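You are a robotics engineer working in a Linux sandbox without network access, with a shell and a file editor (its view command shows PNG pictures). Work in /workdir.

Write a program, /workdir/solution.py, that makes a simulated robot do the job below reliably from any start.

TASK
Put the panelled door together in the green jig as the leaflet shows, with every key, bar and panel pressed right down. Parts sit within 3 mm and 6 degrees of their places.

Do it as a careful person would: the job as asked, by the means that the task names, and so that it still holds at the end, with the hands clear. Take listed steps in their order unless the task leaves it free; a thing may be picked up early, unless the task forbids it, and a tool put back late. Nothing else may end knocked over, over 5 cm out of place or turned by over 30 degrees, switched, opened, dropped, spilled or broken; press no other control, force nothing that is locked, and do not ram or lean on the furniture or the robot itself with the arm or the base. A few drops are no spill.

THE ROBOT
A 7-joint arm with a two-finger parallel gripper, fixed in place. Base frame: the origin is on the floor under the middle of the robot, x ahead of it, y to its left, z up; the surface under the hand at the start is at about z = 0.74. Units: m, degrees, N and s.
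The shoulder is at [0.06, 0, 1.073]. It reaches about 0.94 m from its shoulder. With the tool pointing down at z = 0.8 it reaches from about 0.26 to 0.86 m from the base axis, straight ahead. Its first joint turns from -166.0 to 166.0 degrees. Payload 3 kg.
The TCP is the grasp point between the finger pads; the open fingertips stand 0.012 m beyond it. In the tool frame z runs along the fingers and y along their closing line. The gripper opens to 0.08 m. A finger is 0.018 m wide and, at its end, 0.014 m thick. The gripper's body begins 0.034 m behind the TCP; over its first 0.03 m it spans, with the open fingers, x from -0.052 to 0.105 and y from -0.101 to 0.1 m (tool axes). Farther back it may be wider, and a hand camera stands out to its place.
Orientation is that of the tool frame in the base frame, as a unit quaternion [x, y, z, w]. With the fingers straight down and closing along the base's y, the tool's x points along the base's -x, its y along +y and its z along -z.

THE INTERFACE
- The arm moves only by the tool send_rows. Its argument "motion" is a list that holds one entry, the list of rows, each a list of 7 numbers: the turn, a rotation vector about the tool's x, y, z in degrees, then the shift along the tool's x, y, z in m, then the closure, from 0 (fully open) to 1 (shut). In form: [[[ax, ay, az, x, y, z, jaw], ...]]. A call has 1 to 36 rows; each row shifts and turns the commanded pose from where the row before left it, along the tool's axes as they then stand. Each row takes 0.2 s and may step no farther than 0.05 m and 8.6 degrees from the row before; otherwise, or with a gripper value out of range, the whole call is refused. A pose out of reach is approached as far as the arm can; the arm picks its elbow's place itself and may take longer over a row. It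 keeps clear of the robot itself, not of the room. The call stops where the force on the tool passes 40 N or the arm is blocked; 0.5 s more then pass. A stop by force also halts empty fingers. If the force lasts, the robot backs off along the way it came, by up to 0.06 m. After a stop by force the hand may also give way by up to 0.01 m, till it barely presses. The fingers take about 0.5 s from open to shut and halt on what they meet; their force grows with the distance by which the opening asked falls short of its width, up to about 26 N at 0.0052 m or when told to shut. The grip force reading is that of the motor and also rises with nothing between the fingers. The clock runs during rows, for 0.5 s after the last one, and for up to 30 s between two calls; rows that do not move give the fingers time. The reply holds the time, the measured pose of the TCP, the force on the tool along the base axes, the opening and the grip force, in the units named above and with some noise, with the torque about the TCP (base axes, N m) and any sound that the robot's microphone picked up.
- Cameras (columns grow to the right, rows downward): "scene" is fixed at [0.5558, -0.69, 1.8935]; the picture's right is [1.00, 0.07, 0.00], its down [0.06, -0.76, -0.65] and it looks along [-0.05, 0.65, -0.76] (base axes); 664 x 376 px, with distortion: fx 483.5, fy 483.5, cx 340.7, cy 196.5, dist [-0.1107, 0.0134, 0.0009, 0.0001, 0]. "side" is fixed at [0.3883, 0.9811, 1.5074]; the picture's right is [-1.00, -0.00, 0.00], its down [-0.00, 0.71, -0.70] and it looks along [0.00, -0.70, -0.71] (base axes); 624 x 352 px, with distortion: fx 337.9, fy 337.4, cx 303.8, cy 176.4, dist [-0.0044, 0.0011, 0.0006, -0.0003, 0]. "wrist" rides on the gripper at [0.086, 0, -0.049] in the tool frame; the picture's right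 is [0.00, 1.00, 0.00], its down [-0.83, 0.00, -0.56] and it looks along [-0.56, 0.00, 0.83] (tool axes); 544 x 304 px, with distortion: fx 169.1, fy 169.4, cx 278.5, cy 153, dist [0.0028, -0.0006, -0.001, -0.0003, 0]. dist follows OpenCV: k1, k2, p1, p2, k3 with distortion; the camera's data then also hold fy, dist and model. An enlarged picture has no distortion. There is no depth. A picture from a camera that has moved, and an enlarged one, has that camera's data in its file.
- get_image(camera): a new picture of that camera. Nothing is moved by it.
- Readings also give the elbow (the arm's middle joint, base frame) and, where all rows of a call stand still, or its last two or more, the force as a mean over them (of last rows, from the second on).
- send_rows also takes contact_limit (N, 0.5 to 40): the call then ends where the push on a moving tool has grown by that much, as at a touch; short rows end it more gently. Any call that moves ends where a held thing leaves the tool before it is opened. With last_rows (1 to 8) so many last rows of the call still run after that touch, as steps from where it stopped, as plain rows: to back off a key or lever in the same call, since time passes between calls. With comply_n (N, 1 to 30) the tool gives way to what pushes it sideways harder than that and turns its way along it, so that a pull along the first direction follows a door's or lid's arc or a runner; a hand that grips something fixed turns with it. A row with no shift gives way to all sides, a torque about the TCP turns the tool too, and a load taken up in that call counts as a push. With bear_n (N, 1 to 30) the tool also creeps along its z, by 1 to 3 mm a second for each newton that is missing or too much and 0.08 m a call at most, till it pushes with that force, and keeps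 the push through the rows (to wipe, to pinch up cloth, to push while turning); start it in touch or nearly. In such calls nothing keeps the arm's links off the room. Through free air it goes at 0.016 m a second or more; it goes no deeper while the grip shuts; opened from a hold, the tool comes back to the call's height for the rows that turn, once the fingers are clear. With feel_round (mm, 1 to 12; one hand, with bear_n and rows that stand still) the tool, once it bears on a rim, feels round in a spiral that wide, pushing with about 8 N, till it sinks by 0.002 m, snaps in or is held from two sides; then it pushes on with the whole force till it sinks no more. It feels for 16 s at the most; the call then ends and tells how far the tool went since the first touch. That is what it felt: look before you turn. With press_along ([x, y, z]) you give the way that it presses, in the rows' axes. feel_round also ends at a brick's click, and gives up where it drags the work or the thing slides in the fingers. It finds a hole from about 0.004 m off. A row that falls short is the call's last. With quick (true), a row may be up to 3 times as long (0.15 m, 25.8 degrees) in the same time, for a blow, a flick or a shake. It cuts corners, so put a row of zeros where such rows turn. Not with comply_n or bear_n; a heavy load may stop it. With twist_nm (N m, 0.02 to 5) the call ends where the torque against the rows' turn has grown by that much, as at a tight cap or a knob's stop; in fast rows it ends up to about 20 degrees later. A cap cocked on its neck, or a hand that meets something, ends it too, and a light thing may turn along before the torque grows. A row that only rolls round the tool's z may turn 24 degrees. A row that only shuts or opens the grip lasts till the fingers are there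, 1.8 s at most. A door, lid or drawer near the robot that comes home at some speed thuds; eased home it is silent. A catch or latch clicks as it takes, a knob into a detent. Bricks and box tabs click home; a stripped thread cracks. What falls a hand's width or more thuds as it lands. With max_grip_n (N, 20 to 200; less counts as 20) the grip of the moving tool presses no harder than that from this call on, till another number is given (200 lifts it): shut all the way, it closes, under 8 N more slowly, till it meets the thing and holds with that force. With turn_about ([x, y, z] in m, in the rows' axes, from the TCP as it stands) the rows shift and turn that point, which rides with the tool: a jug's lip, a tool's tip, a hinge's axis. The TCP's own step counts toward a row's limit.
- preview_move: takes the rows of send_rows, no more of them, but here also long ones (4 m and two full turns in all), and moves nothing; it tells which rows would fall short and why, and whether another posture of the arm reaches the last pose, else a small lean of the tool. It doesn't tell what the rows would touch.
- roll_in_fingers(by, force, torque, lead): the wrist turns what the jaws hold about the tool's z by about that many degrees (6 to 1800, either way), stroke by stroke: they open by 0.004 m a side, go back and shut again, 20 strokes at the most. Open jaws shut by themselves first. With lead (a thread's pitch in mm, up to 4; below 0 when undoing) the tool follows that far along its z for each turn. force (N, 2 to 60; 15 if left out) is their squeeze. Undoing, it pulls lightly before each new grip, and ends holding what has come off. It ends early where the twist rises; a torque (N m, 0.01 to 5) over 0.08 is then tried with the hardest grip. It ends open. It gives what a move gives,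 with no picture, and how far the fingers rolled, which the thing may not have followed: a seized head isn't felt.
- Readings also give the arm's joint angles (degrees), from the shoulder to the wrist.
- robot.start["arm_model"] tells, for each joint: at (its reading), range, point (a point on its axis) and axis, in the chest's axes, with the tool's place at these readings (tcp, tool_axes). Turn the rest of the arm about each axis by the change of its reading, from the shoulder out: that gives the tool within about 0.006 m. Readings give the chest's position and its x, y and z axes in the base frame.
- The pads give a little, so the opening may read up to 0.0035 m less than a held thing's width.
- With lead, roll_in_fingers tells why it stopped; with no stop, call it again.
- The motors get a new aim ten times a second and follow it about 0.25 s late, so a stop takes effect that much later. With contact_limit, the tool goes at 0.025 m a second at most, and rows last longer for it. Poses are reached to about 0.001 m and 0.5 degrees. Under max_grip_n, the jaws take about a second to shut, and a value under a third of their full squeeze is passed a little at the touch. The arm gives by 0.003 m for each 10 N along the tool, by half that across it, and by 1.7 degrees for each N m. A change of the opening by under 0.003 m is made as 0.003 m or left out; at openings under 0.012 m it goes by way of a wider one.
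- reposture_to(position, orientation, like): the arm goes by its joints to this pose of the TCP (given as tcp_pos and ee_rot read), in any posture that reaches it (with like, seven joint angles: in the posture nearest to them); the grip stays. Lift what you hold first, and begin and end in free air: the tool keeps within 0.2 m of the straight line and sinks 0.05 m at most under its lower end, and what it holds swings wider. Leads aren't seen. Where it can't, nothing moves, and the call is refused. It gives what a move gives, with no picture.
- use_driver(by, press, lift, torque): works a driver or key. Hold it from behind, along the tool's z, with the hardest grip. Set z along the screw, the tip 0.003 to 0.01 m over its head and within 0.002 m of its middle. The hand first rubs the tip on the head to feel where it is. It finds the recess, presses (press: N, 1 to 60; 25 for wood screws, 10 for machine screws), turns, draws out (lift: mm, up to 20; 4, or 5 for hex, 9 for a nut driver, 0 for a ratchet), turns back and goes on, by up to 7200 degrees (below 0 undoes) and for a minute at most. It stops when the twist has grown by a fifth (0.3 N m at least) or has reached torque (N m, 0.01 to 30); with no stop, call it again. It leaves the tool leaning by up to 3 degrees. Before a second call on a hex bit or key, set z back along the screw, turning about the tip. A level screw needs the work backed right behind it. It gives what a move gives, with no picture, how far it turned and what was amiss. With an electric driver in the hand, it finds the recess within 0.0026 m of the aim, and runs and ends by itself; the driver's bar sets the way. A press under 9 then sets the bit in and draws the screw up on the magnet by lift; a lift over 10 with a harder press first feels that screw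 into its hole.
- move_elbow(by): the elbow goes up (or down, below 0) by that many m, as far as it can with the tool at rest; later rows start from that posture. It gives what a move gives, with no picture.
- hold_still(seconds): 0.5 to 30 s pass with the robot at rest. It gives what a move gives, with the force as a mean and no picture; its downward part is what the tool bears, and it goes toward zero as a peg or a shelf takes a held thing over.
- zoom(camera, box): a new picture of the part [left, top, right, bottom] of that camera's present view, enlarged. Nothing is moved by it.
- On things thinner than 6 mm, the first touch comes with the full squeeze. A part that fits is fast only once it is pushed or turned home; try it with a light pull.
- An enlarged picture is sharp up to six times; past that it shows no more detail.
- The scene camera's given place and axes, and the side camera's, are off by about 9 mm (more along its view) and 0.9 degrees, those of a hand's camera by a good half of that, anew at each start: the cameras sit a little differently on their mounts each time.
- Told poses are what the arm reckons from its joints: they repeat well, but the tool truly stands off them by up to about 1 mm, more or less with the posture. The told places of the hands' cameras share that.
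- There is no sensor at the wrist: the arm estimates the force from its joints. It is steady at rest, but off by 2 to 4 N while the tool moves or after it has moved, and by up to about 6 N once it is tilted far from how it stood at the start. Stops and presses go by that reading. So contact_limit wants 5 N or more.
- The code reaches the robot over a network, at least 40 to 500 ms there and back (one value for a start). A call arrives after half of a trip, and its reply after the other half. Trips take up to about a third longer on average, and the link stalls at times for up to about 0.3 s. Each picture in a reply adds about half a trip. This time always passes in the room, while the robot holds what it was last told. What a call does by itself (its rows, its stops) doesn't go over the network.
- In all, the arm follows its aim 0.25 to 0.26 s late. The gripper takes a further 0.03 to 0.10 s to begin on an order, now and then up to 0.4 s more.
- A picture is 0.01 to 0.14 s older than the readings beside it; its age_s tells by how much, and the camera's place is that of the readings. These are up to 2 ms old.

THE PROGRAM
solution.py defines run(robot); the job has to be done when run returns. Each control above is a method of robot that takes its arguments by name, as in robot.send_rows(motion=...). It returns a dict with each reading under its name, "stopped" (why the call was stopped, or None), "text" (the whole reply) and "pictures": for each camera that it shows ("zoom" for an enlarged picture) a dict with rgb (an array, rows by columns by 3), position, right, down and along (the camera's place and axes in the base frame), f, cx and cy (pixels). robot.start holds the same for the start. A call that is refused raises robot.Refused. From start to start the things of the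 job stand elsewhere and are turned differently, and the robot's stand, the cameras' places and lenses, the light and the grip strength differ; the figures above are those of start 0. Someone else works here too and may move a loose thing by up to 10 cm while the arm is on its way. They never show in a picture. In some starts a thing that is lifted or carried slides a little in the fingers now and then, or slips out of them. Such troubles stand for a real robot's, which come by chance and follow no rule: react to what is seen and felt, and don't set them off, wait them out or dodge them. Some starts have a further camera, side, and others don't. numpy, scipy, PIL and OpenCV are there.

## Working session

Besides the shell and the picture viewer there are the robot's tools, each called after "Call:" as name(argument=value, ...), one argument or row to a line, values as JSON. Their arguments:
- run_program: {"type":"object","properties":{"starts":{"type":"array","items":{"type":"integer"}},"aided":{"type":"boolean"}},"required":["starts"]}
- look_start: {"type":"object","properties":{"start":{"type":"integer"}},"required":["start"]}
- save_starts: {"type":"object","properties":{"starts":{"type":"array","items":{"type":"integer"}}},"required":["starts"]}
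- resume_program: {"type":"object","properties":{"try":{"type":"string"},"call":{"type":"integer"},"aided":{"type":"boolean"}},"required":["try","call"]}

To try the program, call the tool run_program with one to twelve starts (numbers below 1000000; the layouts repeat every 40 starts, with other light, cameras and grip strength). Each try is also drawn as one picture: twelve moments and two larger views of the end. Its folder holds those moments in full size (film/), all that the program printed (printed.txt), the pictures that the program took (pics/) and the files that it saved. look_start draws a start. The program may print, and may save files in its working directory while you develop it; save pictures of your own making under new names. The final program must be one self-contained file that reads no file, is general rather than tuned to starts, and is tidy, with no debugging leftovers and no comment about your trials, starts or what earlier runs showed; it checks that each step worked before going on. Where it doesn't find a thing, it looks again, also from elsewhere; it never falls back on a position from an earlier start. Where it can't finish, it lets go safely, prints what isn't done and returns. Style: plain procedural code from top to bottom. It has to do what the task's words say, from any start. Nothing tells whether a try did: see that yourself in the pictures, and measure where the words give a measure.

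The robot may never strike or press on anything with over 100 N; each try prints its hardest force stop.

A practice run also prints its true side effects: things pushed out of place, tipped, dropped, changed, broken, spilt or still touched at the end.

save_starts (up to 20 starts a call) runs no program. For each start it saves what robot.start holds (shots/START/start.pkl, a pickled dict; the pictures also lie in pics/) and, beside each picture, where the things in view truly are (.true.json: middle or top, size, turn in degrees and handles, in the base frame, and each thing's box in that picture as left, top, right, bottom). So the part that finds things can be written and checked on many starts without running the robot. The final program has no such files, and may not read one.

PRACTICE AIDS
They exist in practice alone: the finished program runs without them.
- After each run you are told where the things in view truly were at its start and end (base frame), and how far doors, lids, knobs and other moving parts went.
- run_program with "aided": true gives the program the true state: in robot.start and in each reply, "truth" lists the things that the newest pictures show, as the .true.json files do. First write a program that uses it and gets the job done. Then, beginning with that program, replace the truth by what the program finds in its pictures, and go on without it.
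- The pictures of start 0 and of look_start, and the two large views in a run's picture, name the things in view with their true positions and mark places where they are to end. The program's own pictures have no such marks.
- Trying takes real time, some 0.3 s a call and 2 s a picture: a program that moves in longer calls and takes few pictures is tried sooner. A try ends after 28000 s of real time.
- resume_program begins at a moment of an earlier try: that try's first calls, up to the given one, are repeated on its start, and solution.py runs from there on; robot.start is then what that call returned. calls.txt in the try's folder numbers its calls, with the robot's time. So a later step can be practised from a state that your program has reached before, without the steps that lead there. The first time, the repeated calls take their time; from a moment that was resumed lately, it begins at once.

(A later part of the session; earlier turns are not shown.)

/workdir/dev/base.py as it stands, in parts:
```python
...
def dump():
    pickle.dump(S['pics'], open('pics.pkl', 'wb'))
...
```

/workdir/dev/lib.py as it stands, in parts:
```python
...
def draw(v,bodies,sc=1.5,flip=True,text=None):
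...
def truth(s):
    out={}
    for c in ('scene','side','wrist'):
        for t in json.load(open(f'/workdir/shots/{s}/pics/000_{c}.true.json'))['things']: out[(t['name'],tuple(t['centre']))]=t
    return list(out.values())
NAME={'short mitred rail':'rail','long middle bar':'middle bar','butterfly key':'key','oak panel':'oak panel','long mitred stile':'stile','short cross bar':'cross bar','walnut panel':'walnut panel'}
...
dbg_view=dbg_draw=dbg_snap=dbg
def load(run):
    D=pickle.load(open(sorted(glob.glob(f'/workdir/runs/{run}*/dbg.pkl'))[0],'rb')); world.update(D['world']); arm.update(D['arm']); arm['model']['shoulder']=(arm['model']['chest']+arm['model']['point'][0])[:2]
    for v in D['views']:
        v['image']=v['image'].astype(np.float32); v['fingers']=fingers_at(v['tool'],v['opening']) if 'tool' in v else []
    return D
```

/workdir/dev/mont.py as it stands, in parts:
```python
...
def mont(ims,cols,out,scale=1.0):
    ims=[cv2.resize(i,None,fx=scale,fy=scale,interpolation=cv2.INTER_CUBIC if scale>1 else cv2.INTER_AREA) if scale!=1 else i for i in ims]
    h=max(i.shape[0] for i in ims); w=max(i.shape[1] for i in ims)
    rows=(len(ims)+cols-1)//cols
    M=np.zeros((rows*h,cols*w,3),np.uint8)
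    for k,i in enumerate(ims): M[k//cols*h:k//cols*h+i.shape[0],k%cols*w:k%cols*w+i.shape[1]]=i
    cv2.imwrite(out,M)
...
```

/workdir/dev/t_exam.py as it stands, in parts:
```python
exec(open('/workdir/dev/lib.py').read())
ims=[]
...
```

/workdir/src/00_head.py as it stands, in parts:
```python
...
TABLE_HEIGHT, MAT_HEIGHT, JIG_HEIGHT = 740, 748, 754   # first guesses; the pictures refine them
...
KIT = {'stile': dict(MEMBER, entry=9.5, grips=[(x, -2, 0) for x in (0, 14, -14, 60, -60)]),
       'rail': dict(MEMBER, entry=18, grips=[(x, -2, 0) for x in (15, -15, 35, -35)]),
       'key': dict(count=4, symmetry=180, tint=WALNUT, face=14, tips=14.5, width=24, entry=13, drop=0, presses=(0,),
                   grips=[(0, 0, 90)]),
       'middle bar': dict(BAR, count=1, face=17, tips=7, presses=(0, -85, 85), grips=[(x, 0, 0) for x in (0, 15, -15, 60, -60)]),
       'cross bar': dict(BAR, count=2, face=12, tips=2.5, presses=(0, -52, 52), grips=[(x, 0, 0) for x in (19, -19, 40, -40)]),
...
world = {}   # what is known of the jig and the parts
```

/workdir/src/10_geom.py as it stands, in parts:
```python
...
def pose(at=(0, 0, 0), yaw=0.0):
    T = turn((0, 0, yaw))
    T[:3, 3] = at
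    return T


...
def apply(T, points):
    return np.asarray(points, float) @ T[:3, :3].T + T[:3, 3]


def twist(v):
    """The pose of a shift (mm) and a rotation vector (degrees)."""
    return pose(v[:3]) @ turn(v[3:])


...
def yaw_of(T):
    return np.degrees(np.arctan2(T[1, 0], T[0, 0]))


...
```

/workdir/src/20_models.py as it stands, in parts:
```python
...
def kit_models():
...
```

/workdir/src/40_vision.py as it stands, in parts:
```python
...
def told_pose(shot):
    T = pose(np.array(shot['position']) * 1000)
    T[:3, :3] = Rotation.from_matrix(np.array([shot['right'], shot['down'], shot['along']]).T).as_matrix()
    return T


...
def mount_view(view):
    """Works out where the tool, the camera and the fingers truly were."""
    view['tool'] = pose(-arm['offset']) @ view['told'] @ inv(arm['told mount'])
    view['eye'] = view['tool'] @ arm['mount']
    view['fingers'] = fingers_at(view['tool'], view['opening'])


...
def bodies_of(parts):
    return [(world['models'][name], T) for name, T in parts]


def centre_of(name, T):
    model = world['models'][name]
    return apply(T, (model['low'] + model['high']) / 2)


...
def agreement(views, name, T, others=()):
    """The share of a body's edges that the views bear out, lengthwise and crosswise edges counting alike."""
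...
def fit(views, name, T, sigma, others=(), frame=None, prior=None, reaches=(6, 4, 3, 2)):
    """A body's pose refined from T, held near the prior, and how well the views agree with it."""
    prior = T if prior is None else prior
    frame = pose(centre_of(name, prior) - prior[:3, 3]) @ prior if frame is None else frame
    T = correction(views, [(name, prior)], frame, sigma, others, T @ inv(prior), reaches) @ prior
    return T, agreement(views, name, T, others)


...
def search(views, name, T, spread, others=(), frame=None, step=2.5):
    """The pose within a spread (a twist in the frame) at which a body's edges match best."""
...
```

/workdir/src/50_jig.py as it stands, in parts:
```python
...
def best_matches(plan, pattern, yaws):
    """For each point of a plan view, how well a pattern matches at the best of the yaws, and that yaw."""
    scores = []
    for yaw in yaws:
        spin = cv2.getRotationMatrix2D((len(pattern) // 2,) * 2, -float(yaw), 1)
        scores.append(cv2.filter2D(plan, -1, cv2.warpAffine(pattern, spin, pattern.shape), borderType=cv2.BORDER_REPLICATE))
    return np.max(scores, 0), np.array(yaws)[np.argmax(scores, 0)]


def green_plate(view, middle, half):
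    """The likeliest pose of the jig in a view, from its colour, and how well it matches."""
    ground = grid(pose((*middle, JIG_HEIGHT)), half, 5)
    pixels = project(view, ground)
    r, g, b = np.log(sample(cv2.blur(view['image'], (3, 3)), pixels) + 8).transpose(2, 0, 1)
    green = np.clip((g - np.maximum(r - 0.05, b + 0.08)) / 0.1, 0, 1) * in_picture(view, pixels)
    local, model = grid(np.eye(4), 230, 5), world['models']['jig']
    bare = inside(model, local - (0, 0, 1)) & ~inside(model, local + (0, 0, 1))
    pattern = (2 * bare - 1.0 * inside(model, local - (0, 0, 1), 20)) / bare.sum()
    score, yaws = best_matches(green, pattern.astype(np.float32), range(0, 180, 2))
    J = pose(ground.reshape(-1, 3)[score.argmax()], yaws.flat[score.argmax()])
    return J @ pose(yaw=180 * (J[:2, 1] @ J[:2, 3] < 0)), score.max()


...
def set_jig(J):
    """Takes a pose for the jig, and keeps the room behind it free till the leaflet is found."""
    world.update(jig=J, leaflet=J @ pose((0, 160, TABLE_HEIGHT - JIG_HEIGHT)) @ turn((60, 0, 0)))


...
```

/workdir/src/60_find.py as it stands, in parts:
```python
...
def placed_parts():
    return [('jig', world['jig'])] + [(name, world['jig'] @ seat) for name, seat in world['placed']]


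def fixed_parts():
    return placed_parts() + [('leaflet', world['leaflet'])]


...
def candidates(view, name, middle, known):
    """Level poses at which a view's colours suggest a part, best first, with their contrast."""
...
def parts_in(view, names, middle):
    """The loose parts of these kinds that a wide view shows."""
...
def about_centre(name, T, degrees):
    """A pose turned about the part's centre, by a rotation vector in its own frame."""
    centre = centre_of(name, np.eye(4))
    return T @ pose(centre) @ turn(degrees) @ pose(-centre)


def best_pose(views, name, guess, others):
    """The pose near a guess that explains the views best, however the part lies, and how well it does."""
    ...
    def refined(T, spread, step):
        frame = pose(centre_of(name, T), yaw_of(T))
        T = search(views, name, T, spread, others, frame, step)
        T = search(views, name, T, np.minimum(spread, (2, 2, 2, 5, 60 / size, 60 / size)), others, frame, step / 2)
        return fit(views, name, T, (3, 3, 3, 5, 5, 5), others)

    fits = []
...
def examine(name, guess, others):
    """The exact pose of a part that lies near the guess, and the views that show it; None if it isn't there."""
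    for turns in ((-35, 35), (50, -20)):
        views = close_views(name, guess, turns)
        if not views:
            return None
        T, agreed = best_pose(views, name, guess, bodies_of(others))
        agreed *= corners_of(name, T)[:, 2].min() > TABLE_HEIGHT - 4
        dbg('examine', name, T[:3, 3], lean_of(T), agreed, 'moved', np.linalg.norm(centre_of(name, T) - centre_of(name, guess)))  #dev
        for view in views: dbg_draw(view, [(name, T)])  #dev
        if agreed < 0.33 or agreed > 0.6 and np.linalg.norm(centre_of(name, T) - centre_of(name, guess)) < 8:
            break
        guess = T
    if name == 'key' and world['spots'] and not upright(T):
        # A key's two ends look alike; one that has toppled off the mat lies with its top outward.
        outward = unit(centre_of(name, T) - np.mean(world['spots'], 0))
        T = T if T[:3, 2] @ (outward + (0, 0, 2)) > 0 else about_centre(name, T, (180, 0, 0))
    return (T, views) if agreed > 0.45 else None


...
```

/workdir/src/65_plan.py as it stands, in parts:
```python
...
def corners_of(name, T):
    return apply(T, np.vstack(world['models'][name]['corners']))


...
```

View /tmp/a.png

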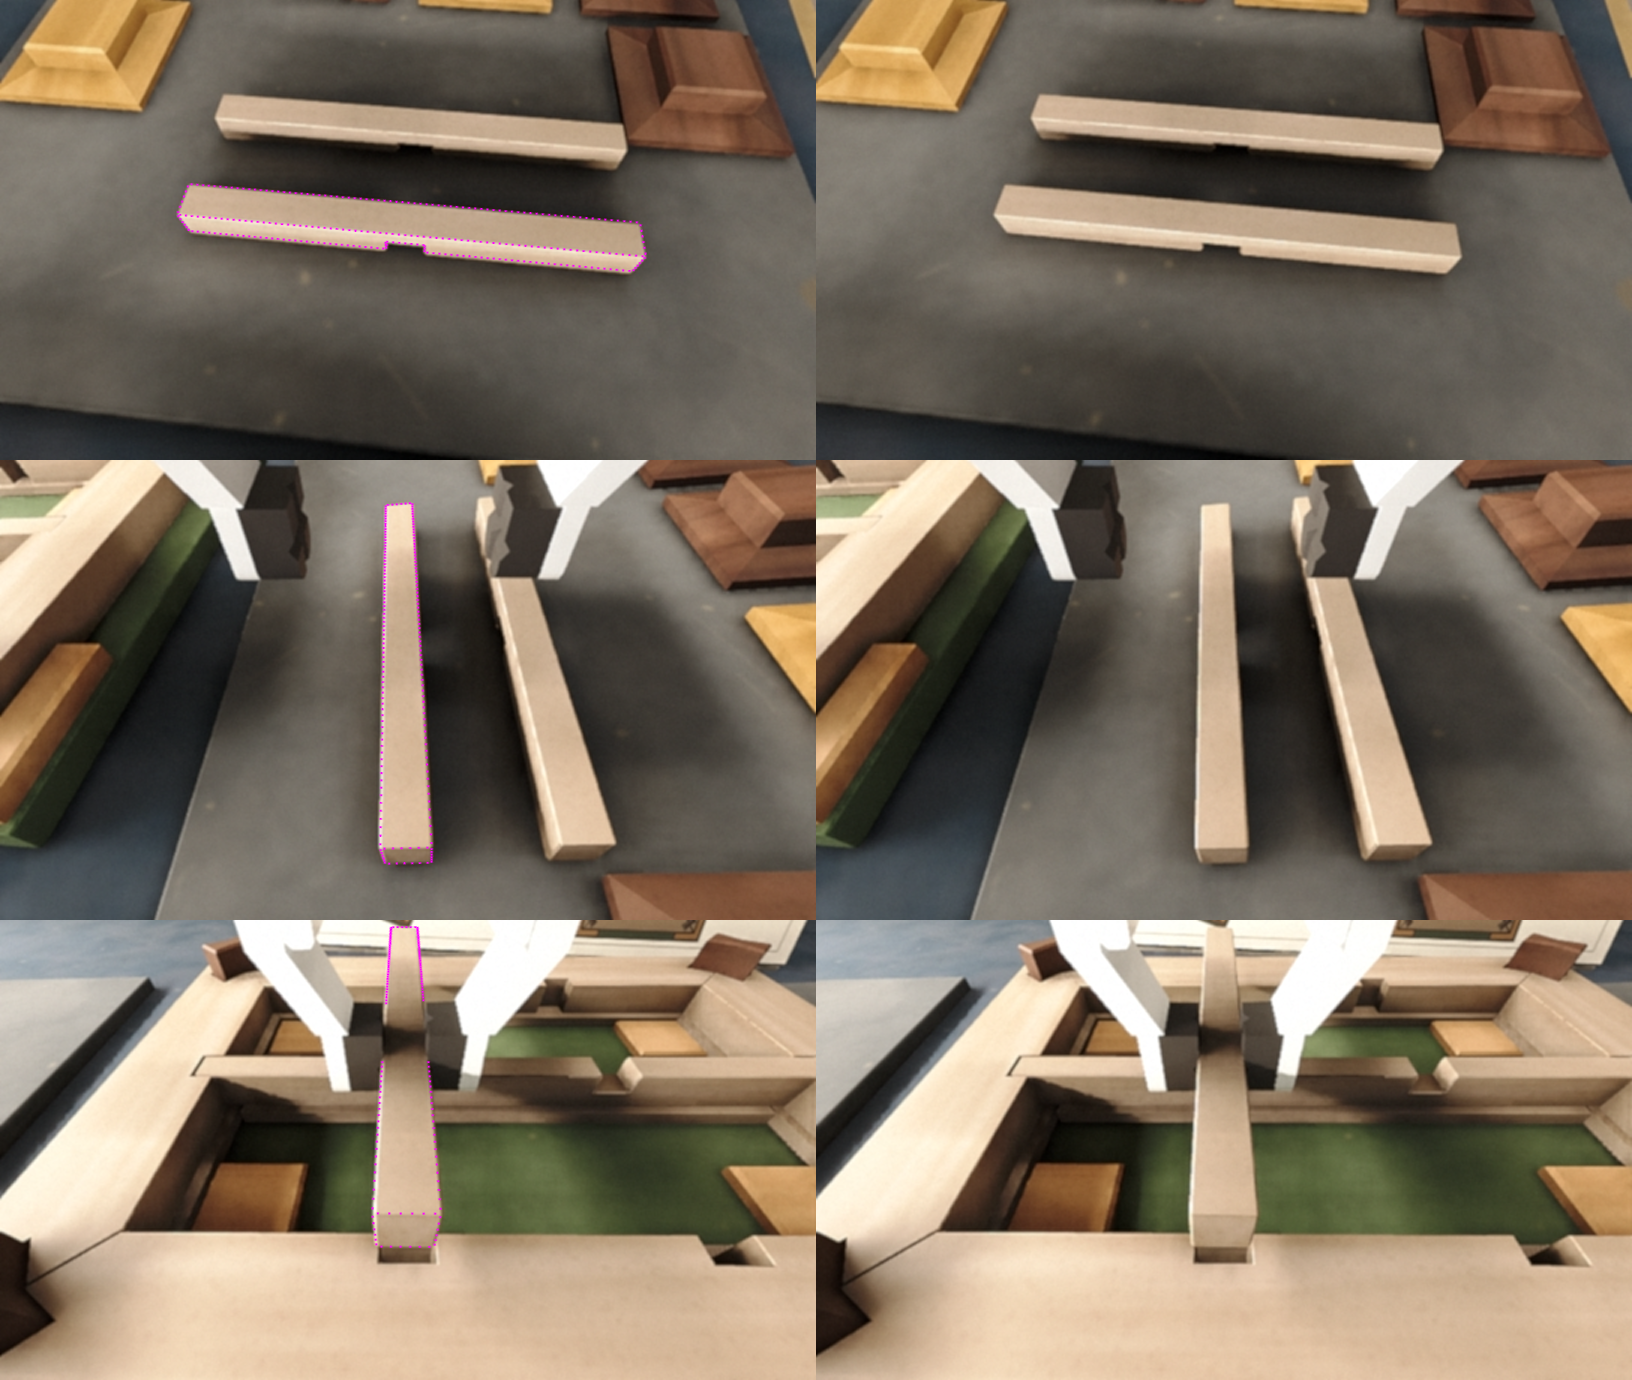

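```bash
cd /workdir && export OMP_NUM_THREADS=1; grep -v steer runs/017_start23/dbg.txt | head -9 | cut -c1-140; grep "rated\|examine" runs/017_start7/dbg.txt | tail -9 | cut -c1-140; grep "rated\|examine\|last look" runs/017_start36/dbg.txt | tail -7| cut -c1-140; python - <<'E'
import sys,glob,cv2; sys.path.insert(0,'dev'); from mont import mont
def z(s,n): return cv2.imread(sorted(glob.glob(f'runs/017_start{s}/pics/*_zoom.png'))[n])[::-1,::-1].copy()
mont([z(23,7),z(23,8),z(23,9),z(7,7),z(7,36),z(7,37),z(36,31),z(36,32),z(36,33)],3,'/tmp/a.png')
E
```

```text
13|v6 leaflet [-30.59 204.03 -12.53] 0.81 J [569.42 229.53 753.94] X [-1.09  1.23 -2.11  0.5  -0.09  0.14]
13|v6 ===== stile (0, 84, 0)
13|v6 -- call 13
15|v7 rated stile 0.95/0.49 0.47/0.54 0.44/0.56 0.45/0.39 0.25/0.31 0.24/0.30
15|v7 rated rail 0.81/0.45 0.44/0.57 0.42/0.38 0.35/0.44 0.41/0.29 0.23/0.28
15|v7 rated key 1.00/0.68 1.00/0.66 1.00/0.65 1.00/0.54 1.00/0.44 1.00/0.43 1.00/0.42 1.00/0.41
19|v9 examine stile [390.6  402.65 743.48] 1.86 0.39 moved 5.94
23|v11 examine stile [389.66 401.82 745.43] 1.20 0.48 moved 2.27
23|v11 plan fit [  0.  -2.  19.   0. 180.   0.] (36, 10)
19|v9 examine stile [455.08 249.97 747.93] 0.17 0.96 moved 0.27
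51|v16 examine stile [502.47 311.51 747.57] 0.39 0.93 moved 1.19
80|v23 examine rail [489.49 112.1  747.44] 0.78 0.89 moved 1.58
115|v30 examine rail [493.19 179.87 746.76] 0.26 0.91 moved 1.95
146|v37 examine key [257.11 143.55 740.56] 88.23 0.00 moved 23.72
148|v38 rated key 1.00/0.58 1.00/0.57 1.00/0.47 1.00/0.47
152|v40 examine key [257.16 144.41 743.92] 86.81 0.00 moved 16.99
154|v41 rated key 1.00/0.60 1.00/0.59 1.00/0.48
158|v43 examine key [352.76 125.75 748.07] 0.01 0.78 moved 2.38
115|v29 rated rail 0.71/0.34 0.35/0.41 0.36/0.37 0.36/0.35 0.26/0.37
115|v29 rated key 1.00/0.68 1.00/0.67 1.00/0.60 1.00/0.54
117|v30 rated rail 0.70/0.35 0.48/0.34 0.29/0.46 0.29/0.39 0.22/0.37
117|v30 rated key 1.00/0.72 1.00/0.29 1.00/0.21 1.00/0.20
119|v31 rated rail 0.72/0.37 0.50/0.43 0.46/0.29 0.33/0.30 0.18/0.34
119|v31 rated key 1.00/0.50 1.00/0.49 1.00/0.48
123|v33 examine rail [430.03 190.52 740.84] 6.02 0.25 moved 14.46
```

View /tmp/a.png

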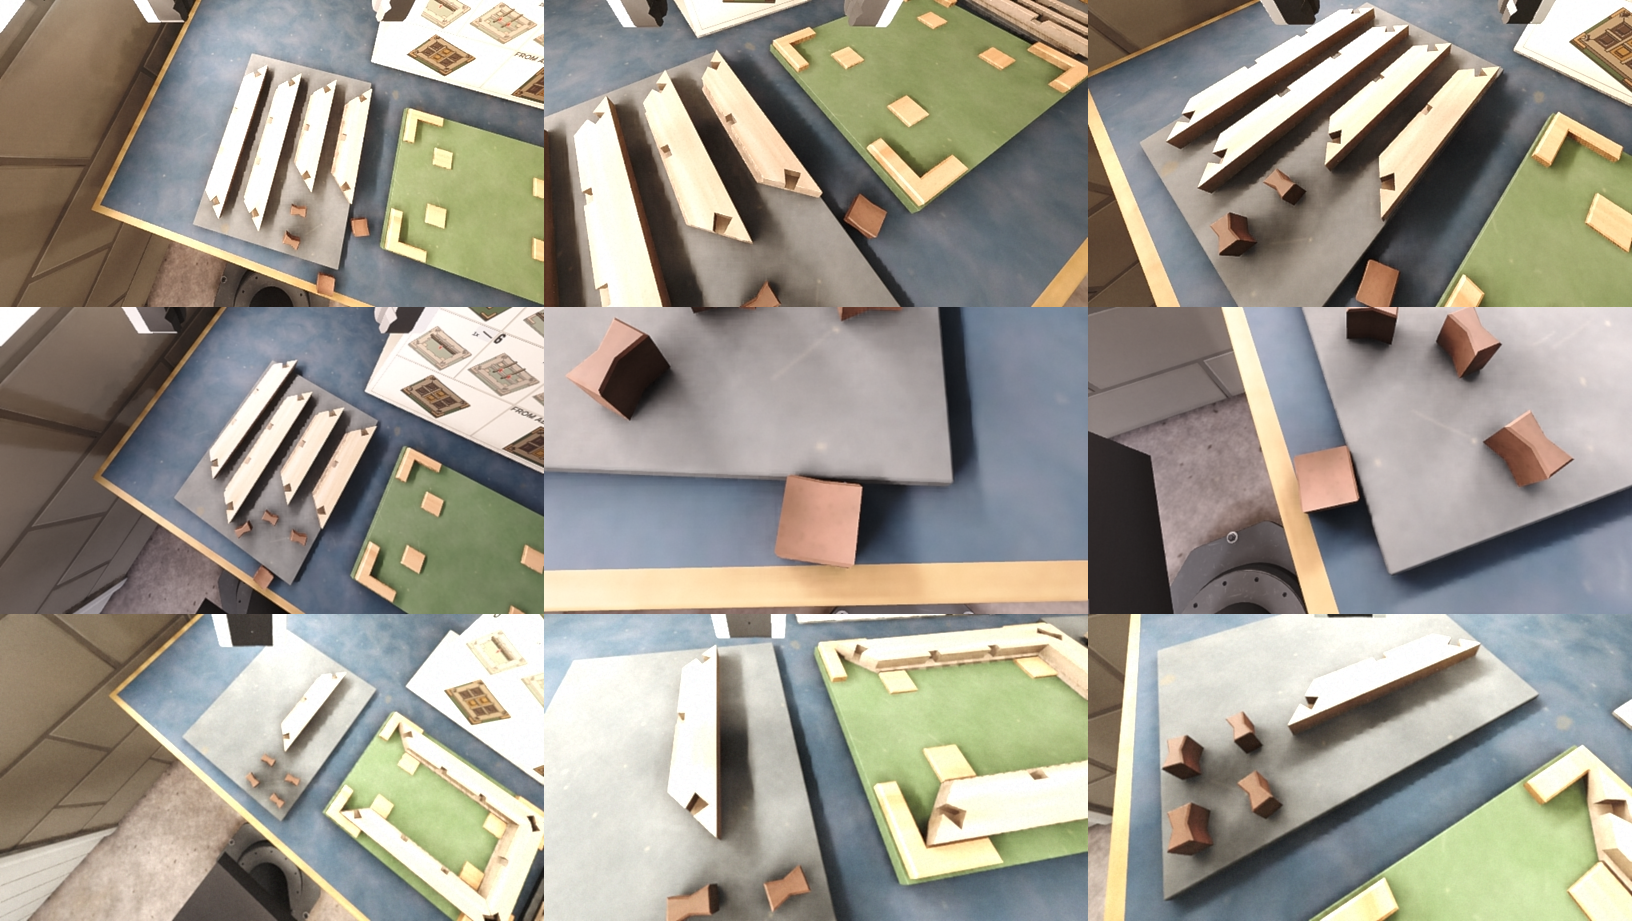

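```bash
cd /workdir && export OMP_NUM_THREADS=1; cat > dev/tail_dbg.py <<'E'


import pickle, time, traceback, resource
np.set_printoptions(suppress=True, linewidth=200, precision=2)
DBG = {'views': [], 'draws': [], 'log': [], 'file': None, 't0': time.time()}
def dbg(*a):
    line = ' '.join('%.2f' % x if isinstance(x, float) else str(x) for x in a)
    DBG['file'].write('%d|v%d ' % (len(DBG['log']), len(DBG['views']) - 1) + line + '\n'); DBG['file'].flush()
def dbg_view(v):
    v['n'] = len(DBG['views'])
    DBG['views'].append({k: x for k, x in v.items() if k not in ('image', 'fingers')})
def dbg_draw(v, parts):
    DBG['draws'].append((v['n'], [(n, T.copy()) for n, T in parts]))
def dbg_save():
    pickle.dump(dict(views=DBG['views'], snaps=DBG.get('snaps'), draws=DBG['draws'], log=DBG['log'], start=DBG['start'], world={k: x for k, x in world.items() if k != 'models'},
                     arm={k: x for k, x in arm.items() if k != 'robot'}), open('dbg.pkl', 'wb'))
def dbg_snap():
    import copy
    n = DBG.get('base', 0) + sum(not isinstance(o, str) for _, _, o in DBG['log'])
    DBG.setdefault('snaps', {})[n] = copy.deepcopy(({k: x for k, x in world.items() if k != 'models'}, {k: x for k, x in arm.items() if k != 'robot'}))
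    dbg('-- call', n); dbg_save()
def resume(robot, name, n):
    D = pickle.load(open('/workdir/runs/%s/dbg.pkl' % name, 'rb')); DBG['base'] = n
    w, a = D['snaps'][n]; robot.start = DBG['start'] = D['start']
    world.update(w, models=kit_models()); arm.update(a, robot=robot)
class Rec:
    def __init__(s, r): s.r = r; s.start = r.start; s.Refused = r.Refused
    def __getattr__(s, k):
        def f(**a):
            try: o = getattr(s.r, k)(**a)
            except s.r.Refused as e:
                DBG['log'].append((k, a, str(e))); dbg('REFUSED', k, str(e)[:200]); raise
            DBG['log'].append((k, a, {x: y for x, y in o.items() if x != 'pictures'}))
            if o.get('stopped') and 'contact_limit' not in a: dbg('STOP', k, o['stopped'])
            for w in ('thud', 'sound', 'heard'):
                if w in o.get('text', ''): dbg('TEXT', [l for l in o['text'].split('\n') if w in l]); break
            return o
        return f
main = run
def run(robot):
    DBG['file'] = open('dbg.txt', 'w'); DBG['start'] = robot.start
    try: main(Rec(robot))
    except Exception: dbg(traceback.format_exc()); print(traceback.format_exc()[-600:])
    dbg_save()
    print('real', int(time.time() - DBG['t0']), 's; cpu', int(time.process_time()), 's; MB', resource.getrusage(resource.RUSAGE_SELF).ru_maxrss // 1024, 'calls', len(DBG['log']), 'placed', len(world.get('placed', [])))
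E
python - <<'E'
s=open('/workdir/dev/lib.py').read()
i=s.index('def load(run)')
s=s[:i]+'''class LazyViews(list):
    def __getitem__(s,n):
        v=list.__getitem__(s,n)
        if 'fingers' not in v:
            v['image']=v['image'].astype(np.float32) if 'image' in v else cv2.imread(s.pics[n])[...,::-1].astype(np.float32)
            if 'reading' in v: mount_view(v)
            else: v['fingers']=[]
        return v
def load(run):
    f=sorted(glob.glob(f'/workdir/runs/{run}/dbg.pkl') or glob.glob(f'/workdir/runs/{run}*/dbg.pkl'))[0]
    D=pickle.load(open(f,'rb')); world.update(absent=[]); world.update(D['world']); arm.update(D['arm']); arm['model']['shoulder']=(arm['model']['chest']+arm['model']['point'][0])[:2]
    D['views']=LazyViews(D['views']); D['views'].pics=sorted(glob.glob(f[:-7]+'pics/*_zoom.png'))
    return D
'''
open('/workdir/dev/lib.py','w').write(s)
E
cat > dev/t_keys.py <<'E'
exec(open('/workdir/dev/lib.py').read())
rng=np.random.default_rng(1); tot=ok=0; t00=time.process_time()
for s in (6,7,11,35,18,15):
    D=load('016_start%d'%s); tr=[t for t in truth(s) if 'key' in t['name']]
    for name,T,vs in world['shots']:
        if name!='key': continue
        V=[D['views'][n] for n in vs]; c0=centre_of(name,T)
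        t=min(tr,key=lambda t:np.linalg.norm(np.array(t['centre'])*1000-c0)); c=np.array(t['centre'])*1000
        if np.linalg.norm(c-c0)>25 or (t['tilt']==0 and c[2]>757 and s!=18): continue
        others=bodies_of([p for p in world['loose'] if not np.allclose(p[1],T)]+placed_parts()); out=[]
        for k in range(int(sys.argv[1])):
            a=rng.uniform(0,6.28); G=pose((c[0]+18*np.cos(a)*(k>0),c[1]+18*np.sin(a)*(k>0),748),rng.uniform(0,180))
            F,ag=best_pose(V,name,G,others); e=np.linalg.norm(centre_of(name,F)-c); tot+=1; ok+=e<2
            out.append('%.2f/%.1f/%d'%(ag,e,np.abs(F[2,:3]).argmax()))
        print(s,t['tilt'],c[2],*out,flush=True)
print(ok,tot,'cpu each %.1f'%((time.process_time()-t00)/tot))
E
timeout 550 python dev/t_keys.py 4
```

```text
6 90 752.0 0.81/0.6/0 0.81/0.5/0 0.81/0.6/0 0.81/0.6/0
7 90 747.0 0.73/7.7/0 0.59/1.2/1 0.63/4.1/0 0.66/6.6/0
11 90 747.0 0.66/0.6/1 0.66/0.7/1 0.67/0.7/1 0.67/0.8/1
11 0 752.0 0.79/0.9/2 0.79/0.9/2 0.79/0.8/2 0.79/0.9/2
35 26 756.0 0.83/0.8/2 0.84/0.9/2 0.83/0.8/2 0.80/0.7/2
18 0 760.0 0.62/1.1/2 0.61/1.2/2 0.62/1.1/2 0.62/1.3/2
18 0 760.0 0.65/0.9/2 0.65/0.9/2 0.65/0.9/2 0.64/0.9/2
18 0 760.0 0.72/1.2/2 0.71/1.4/2 0.72/1.1/2 0.72/1.2/2
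29 32 cpu each 4.2
```

```bash
cd /workdir && export OMP_NUM_THREADS=1; cat > /tmp/q.py <<'E'
exec(open('/workdir/dev/lib.py').read())
D=load('016_start7'); t=[t for t in truth(7) if 'key' in t['name'] and t['tilt']>0][0]; c=np.array(t['centre'])*1000; print(t)
name,T,vs=min(world['shots'],key=lambda s:np.linalg.norm(s[1][:3,3]-c)); V=[D['views'][n] for n in vs]; ims=[]
level=pose(c)@pose(-centre_of('key',np.eye(4)))
for lie in ((90,0,0),(0,90,0)):
    fits=[]
    for yaw in range(0,180,30):
        S=about_centre('key',level@pose(yaw=yaw),lie); fr=pose(centre_of('key',S),yaw_of(S))
        S=search(V,'key',S,(10,10,10,0,0,15),[],fr,4); fits.append(fit(V,'key',S,(3,3,3,5,5,5)))
    F,a=max(fits,key=lambda f:f[1]); print(lie,[round(f[1],2) for f in fits],centre_of('key',F)-c,corners_of('key',F)[:,2].min(),[round(agreement([v],'key',F),2) for v in V])
    ims+=[draw(v,[('key',F)],1.5) for v in V]
mont(ims,2,'/tmp/a.png')
E
timeout 200 python /tmp/q.py
```

```text
{'name': 'butterfly key', 'centre': [0.27, 0.146, 0.747], 'size': [0.024, 0.014, 0.025], 'yaw': 81.0, 'tilt': 90, 'foot_top_z': [0.74, 0.754]}
(90, 0, 0) [np.float64(0.49), np.float64(0.15), np.float64(0.59), np.float64(0.54), np.float64(0.13), np.float64(0.35)] [-0.05  0.75  0.83] 740.229976857891 [np.float64(0.73), np.float64(0.44)]
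(0, 90, 0) [np.float64(0.73), np.float64(0.27), np.float64(0.22), np.float64(0.22), np.float64(0.1), np.float64(0.72)] [-0.68 -4.37 -6.57] 727.9768419554905 [np.float64(0.83), np.float64(0.52)]
```

View /tmp/a.png

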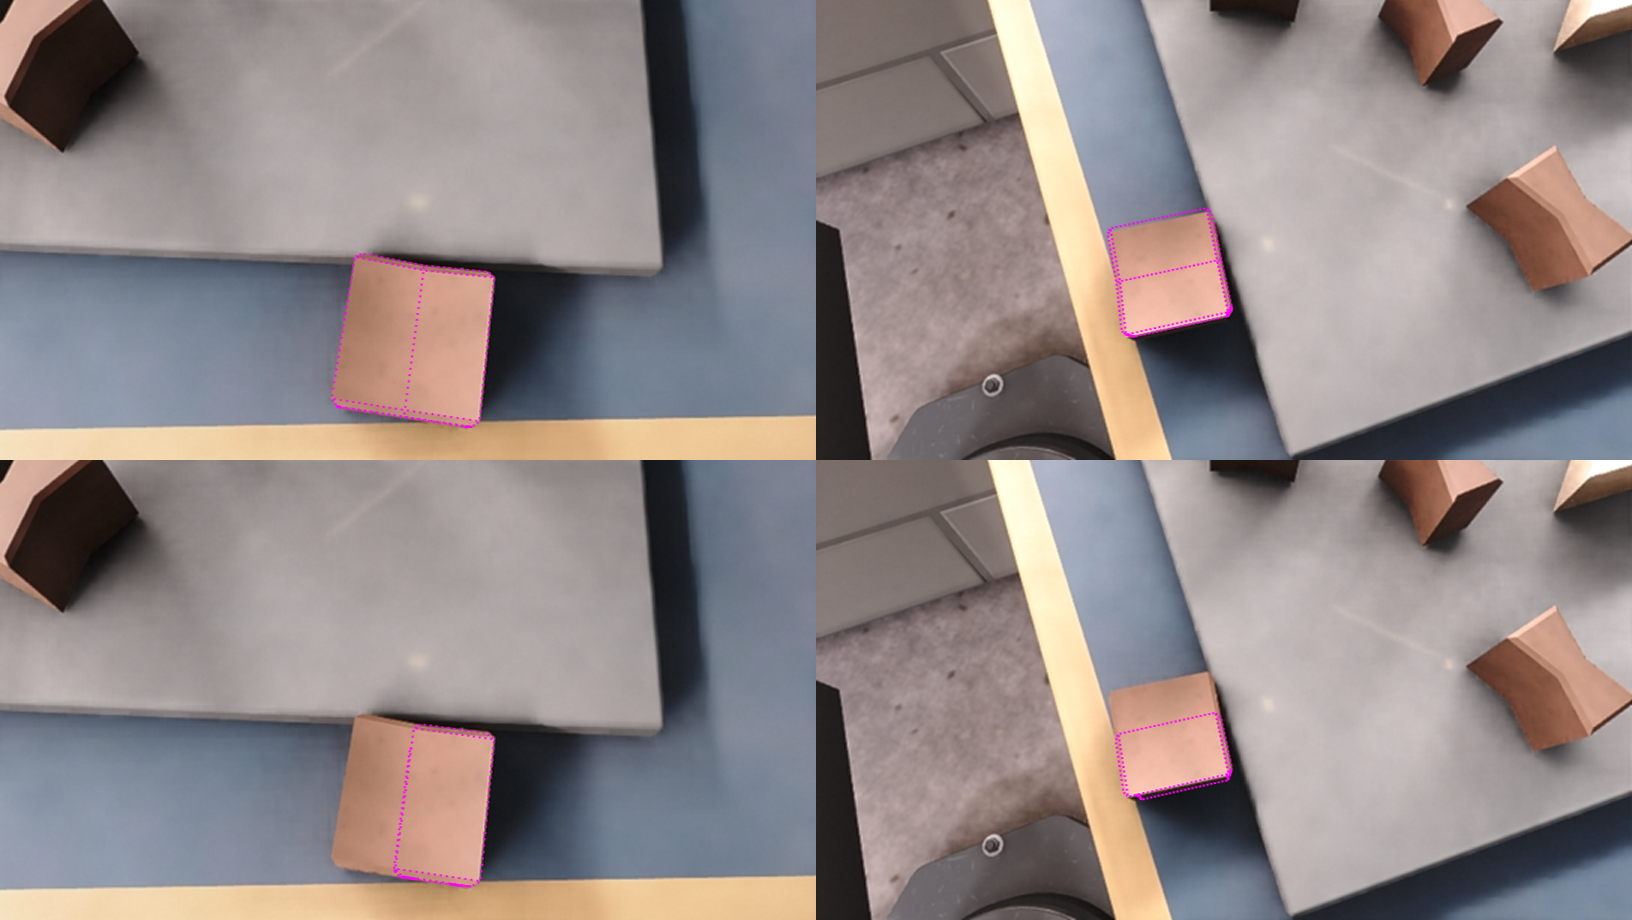

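```bash
cd /workdir && cat > dev/ed.py <<'E'
def sub(f,a,b,n=1):
    s=open(f).read(); assert s.count(a)==n,(f,a,s.count(a)); open(f,'w').write(s.replace(a,b))
def between(f,a,b,new):
    s=open(f).read(); i=s.index(a); j=s.index(b,i) if b else len(s); open(f,'w').write(s[:i]+new+s[j:])
E
python - <<'E'
exec(open('dev/ed.py').read())
between('src/50_jig.py','    scores = []\n','def green_plate','''    best, at = np.full(plan.shape, -9, np.float32), np.zeros(plan.shape)
    for yaw in yaws:
        spin = cv2.getRotationMatrix2D((len(pattern) // 2,) * 2, -float(yaw), 1)
        score = cv2.filter2D(plan, -1, cv2.warpAffine(pattern, spin, pattern.shape), borderType=cv2.BORDER_REPLICATE)
        at[score > best] = yaw
        best = np.maximum(best, score)
    return best, at


''')
f='src/60_find.py'
sub(f,"""        return fit(views, name, T, (3, 3, 3, 5, 5, 5), others)
""","""        T, agreed = fit(views, name, T, (3, 3, 3, 5, 5, 5), others)
        return T, agreed * (corners_of(name, T)[:, 2].min() > TABLE_HEIGHT - 3.5)
""")
sub(f,"        agreed *= corners_of(name, T)[:, 2].min() > TABLE_HEIGHT - 4\n","")
E
export OMP_NUM_THREADS=1; timeout 550 python dev/t_keys.py 4; cat > dev/t_surv.py <<'E'
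exec(open('/workdir/dev/lib.py').read())
import re
def dbg(*a): print('   ',*a) if len(sys.argv)>2 else None
for r in eval(sys.argv[1]):
    d=f'/workdir/runs/{r}'; s=int(r.split('start')[1]); L=open(d+'/dbg.txt').read().split('\n')
    X=np.array(re.search(r'X \[(.*)\]',L[0])[1].split(),float); Jp=np.array(re.search(r'J \[(.*?)\]',L[0])[1].split(),float)
    st=pickle.load(open(f'/workdir/shots/{s%40}/start.pkl','rb'))
    n=int(re.search(r'v(\d+) rated stile',' '.join(L))[1]); f=sorted(glob.glob(d+'/pics/*_zoom.png'))[n]; j=json.load(open(f[:-3]+'json'))
    if r==eval(sys.argv[1])[0]: print(list(j))
    eye=told_pose(j)@twist(X); v=dict(image=cv2.imread(f)[...,::-1].astype(np.float32),f=j['f'],centre=np.array([j['cx'],j['cy']])-.5,eye=eye,fingers=[])
    J,_=green_plate(v,Jp[:2],30); J[:3,3]=Jp
    if not 'J0' in globals(): pass
    v0=dict(v); f0=sorted(glob.glob(d+'/pics/*_zoom.png'))[1]; j0=json.load(open(f0[:-3]+'json')); v0=dict(image=cv2.imread(f0)[...,::-1].astype(np.float32),f=j0['f'],centre=np.array([j0['cx'],j0['cy']])-.5,eye=told_pose(j0)@twist(X),fingers=[])
    J,_=green_plate(v0,Jp[:2],250); J[:3,3]=Jp; set_jig(J); world.update(placed=[],absent=[]); t0=time.process_time()
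    found=parts_in(v,list(KIT)[:3],apply(J,(-360,-10,0))); tr=truth(s%40)
    print(r,'%.0fs'%(time.process_time()-t0),[(p[0][0],int(min(np.linalg.norm(np.array(t['centre'][:2])*1000-centre_of(*p[:2])[:2]) for t in tr if NAME[t['name']]==p[0]))) for p in found],flush=True)
E
timeout 300 python dev/t_surv.py "['017_start23','017_start36']" v
```

```text
6 90 752.0 0.81/0.6/0 0.81/0.5/0 0.81/0.6/0 0.81/0.6/0
7 90 747.0 0.59/1.4/1 0.59/1.2/1 0.59/1.4/1 0.59/1.4/1
11 90 747.0 0.66/0.6/1 0.66/0.7/1 0.67/0.7/1 0.67/0.8/1
11 0 752.0 0.79/0.9/2 0.79/0.9/2 0.79/0.8/2 0.79/0.9/2
35 26 756.0 0.83/0.8/2 0.84/0.9/2 0.45/5.1/2 0.80/0.7/2
18 0 760.0 0.62/1.1/2 0.61/1.2/2 0.62/1.1/2 0.62/1.3/2
18 0 760.0 0.65/0.9/2 0.65/0.9/2 0.65/0.9/2 0.64/0.9/2
18 0 760.0 0.72/1.2/2 0.71/1.4/2 0.72/1.1/2 0.72/1.2/2
31 32 cpu each 4.2
['position', 'right', 'down', 'along', 'f', 'cx', 'cy', 'age_s']
    rated stile 0.94/0.49 0.46/0.54 0.44/0.56 0.44/0.39 0.32/0.30 0.20/0.30
    rated rail 0.70/0.57 0.80/0.44 0.46/0.38 0.41/0.30 0.21/0.27 0.16/0.28
    rated key 1.00/0.67 1.00/0.65 1.00/0.65 1.00/0.54 1.00/0.44 1.00/0.43 1.00/0.42 1.00/0.41
017_start23 3s [('s', 1), ('s', 135), ('r', 157), ('r', 1), ('k', 3), ('k', 13), ('k', 107), ('k', 2)]
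    rated stile 0.87/0.51 0.80/0.42 0.51/0.46 0.35/0.30 0.35/0.28 0.13/0.30
    rated rail 0.80/0.51 0.75/0.35 0.37/0.29 0.40/0.26 0.36/0.24 0.15/0.29
    rated key 1.00/0.69 1.00/0.67 1.00/0.60 1.00/0.54 1.00/0.34 1.00/0.33 1.00/0.30 1.00/0.28
017_start36 3s [('s', 2), ('s', 0), ('r', 0), ('k', 2), ('k', 2), ('k', 46), ('k', 1)]
```

```bash
cd /workdir && export OMP_NUM_THREADS=1; cat >> dev/t_surv.py <<'E'
    if len(sys.argv)>3:
        C=candidates(v,'stile',apply(J,(-360,-10,0)),fixed_parts()); print([(T[:2,3].round().tolist(),round(yaw_of(T)),round(float(c),2)) for T,c in C[:12]])
        mont([draw(v,[p[:2] for p in found],2),draw(v,[('stile',T) for T,c in C[:4]],2)],1,'/tmp/a.png')
E
timeout 300 python dev/t_surv.py "['017_start23']" v d | tail -1
```

```text
[([224.0, 520.0], 46, 0.56), ([236.0, 534.0], 48, 0.56), ([390.0, 400.0], 46, 0.54), ([370.0, 380.0], 46, 0.53), ([264.0, 564.0], 48, 0.53), ([286.0, 488.0], 48, 0.49), ([274.0, 474.0], 48, 0.47), ([184.0, 478.0], 46, 0.45), ([314.0, 518.0], 48, 0.44), ([232.0, 430.0], 46, 0.44), ([326.0, 334.0], 46, 0.43), ([246.0, 446.0], 46, 0.43)]
```

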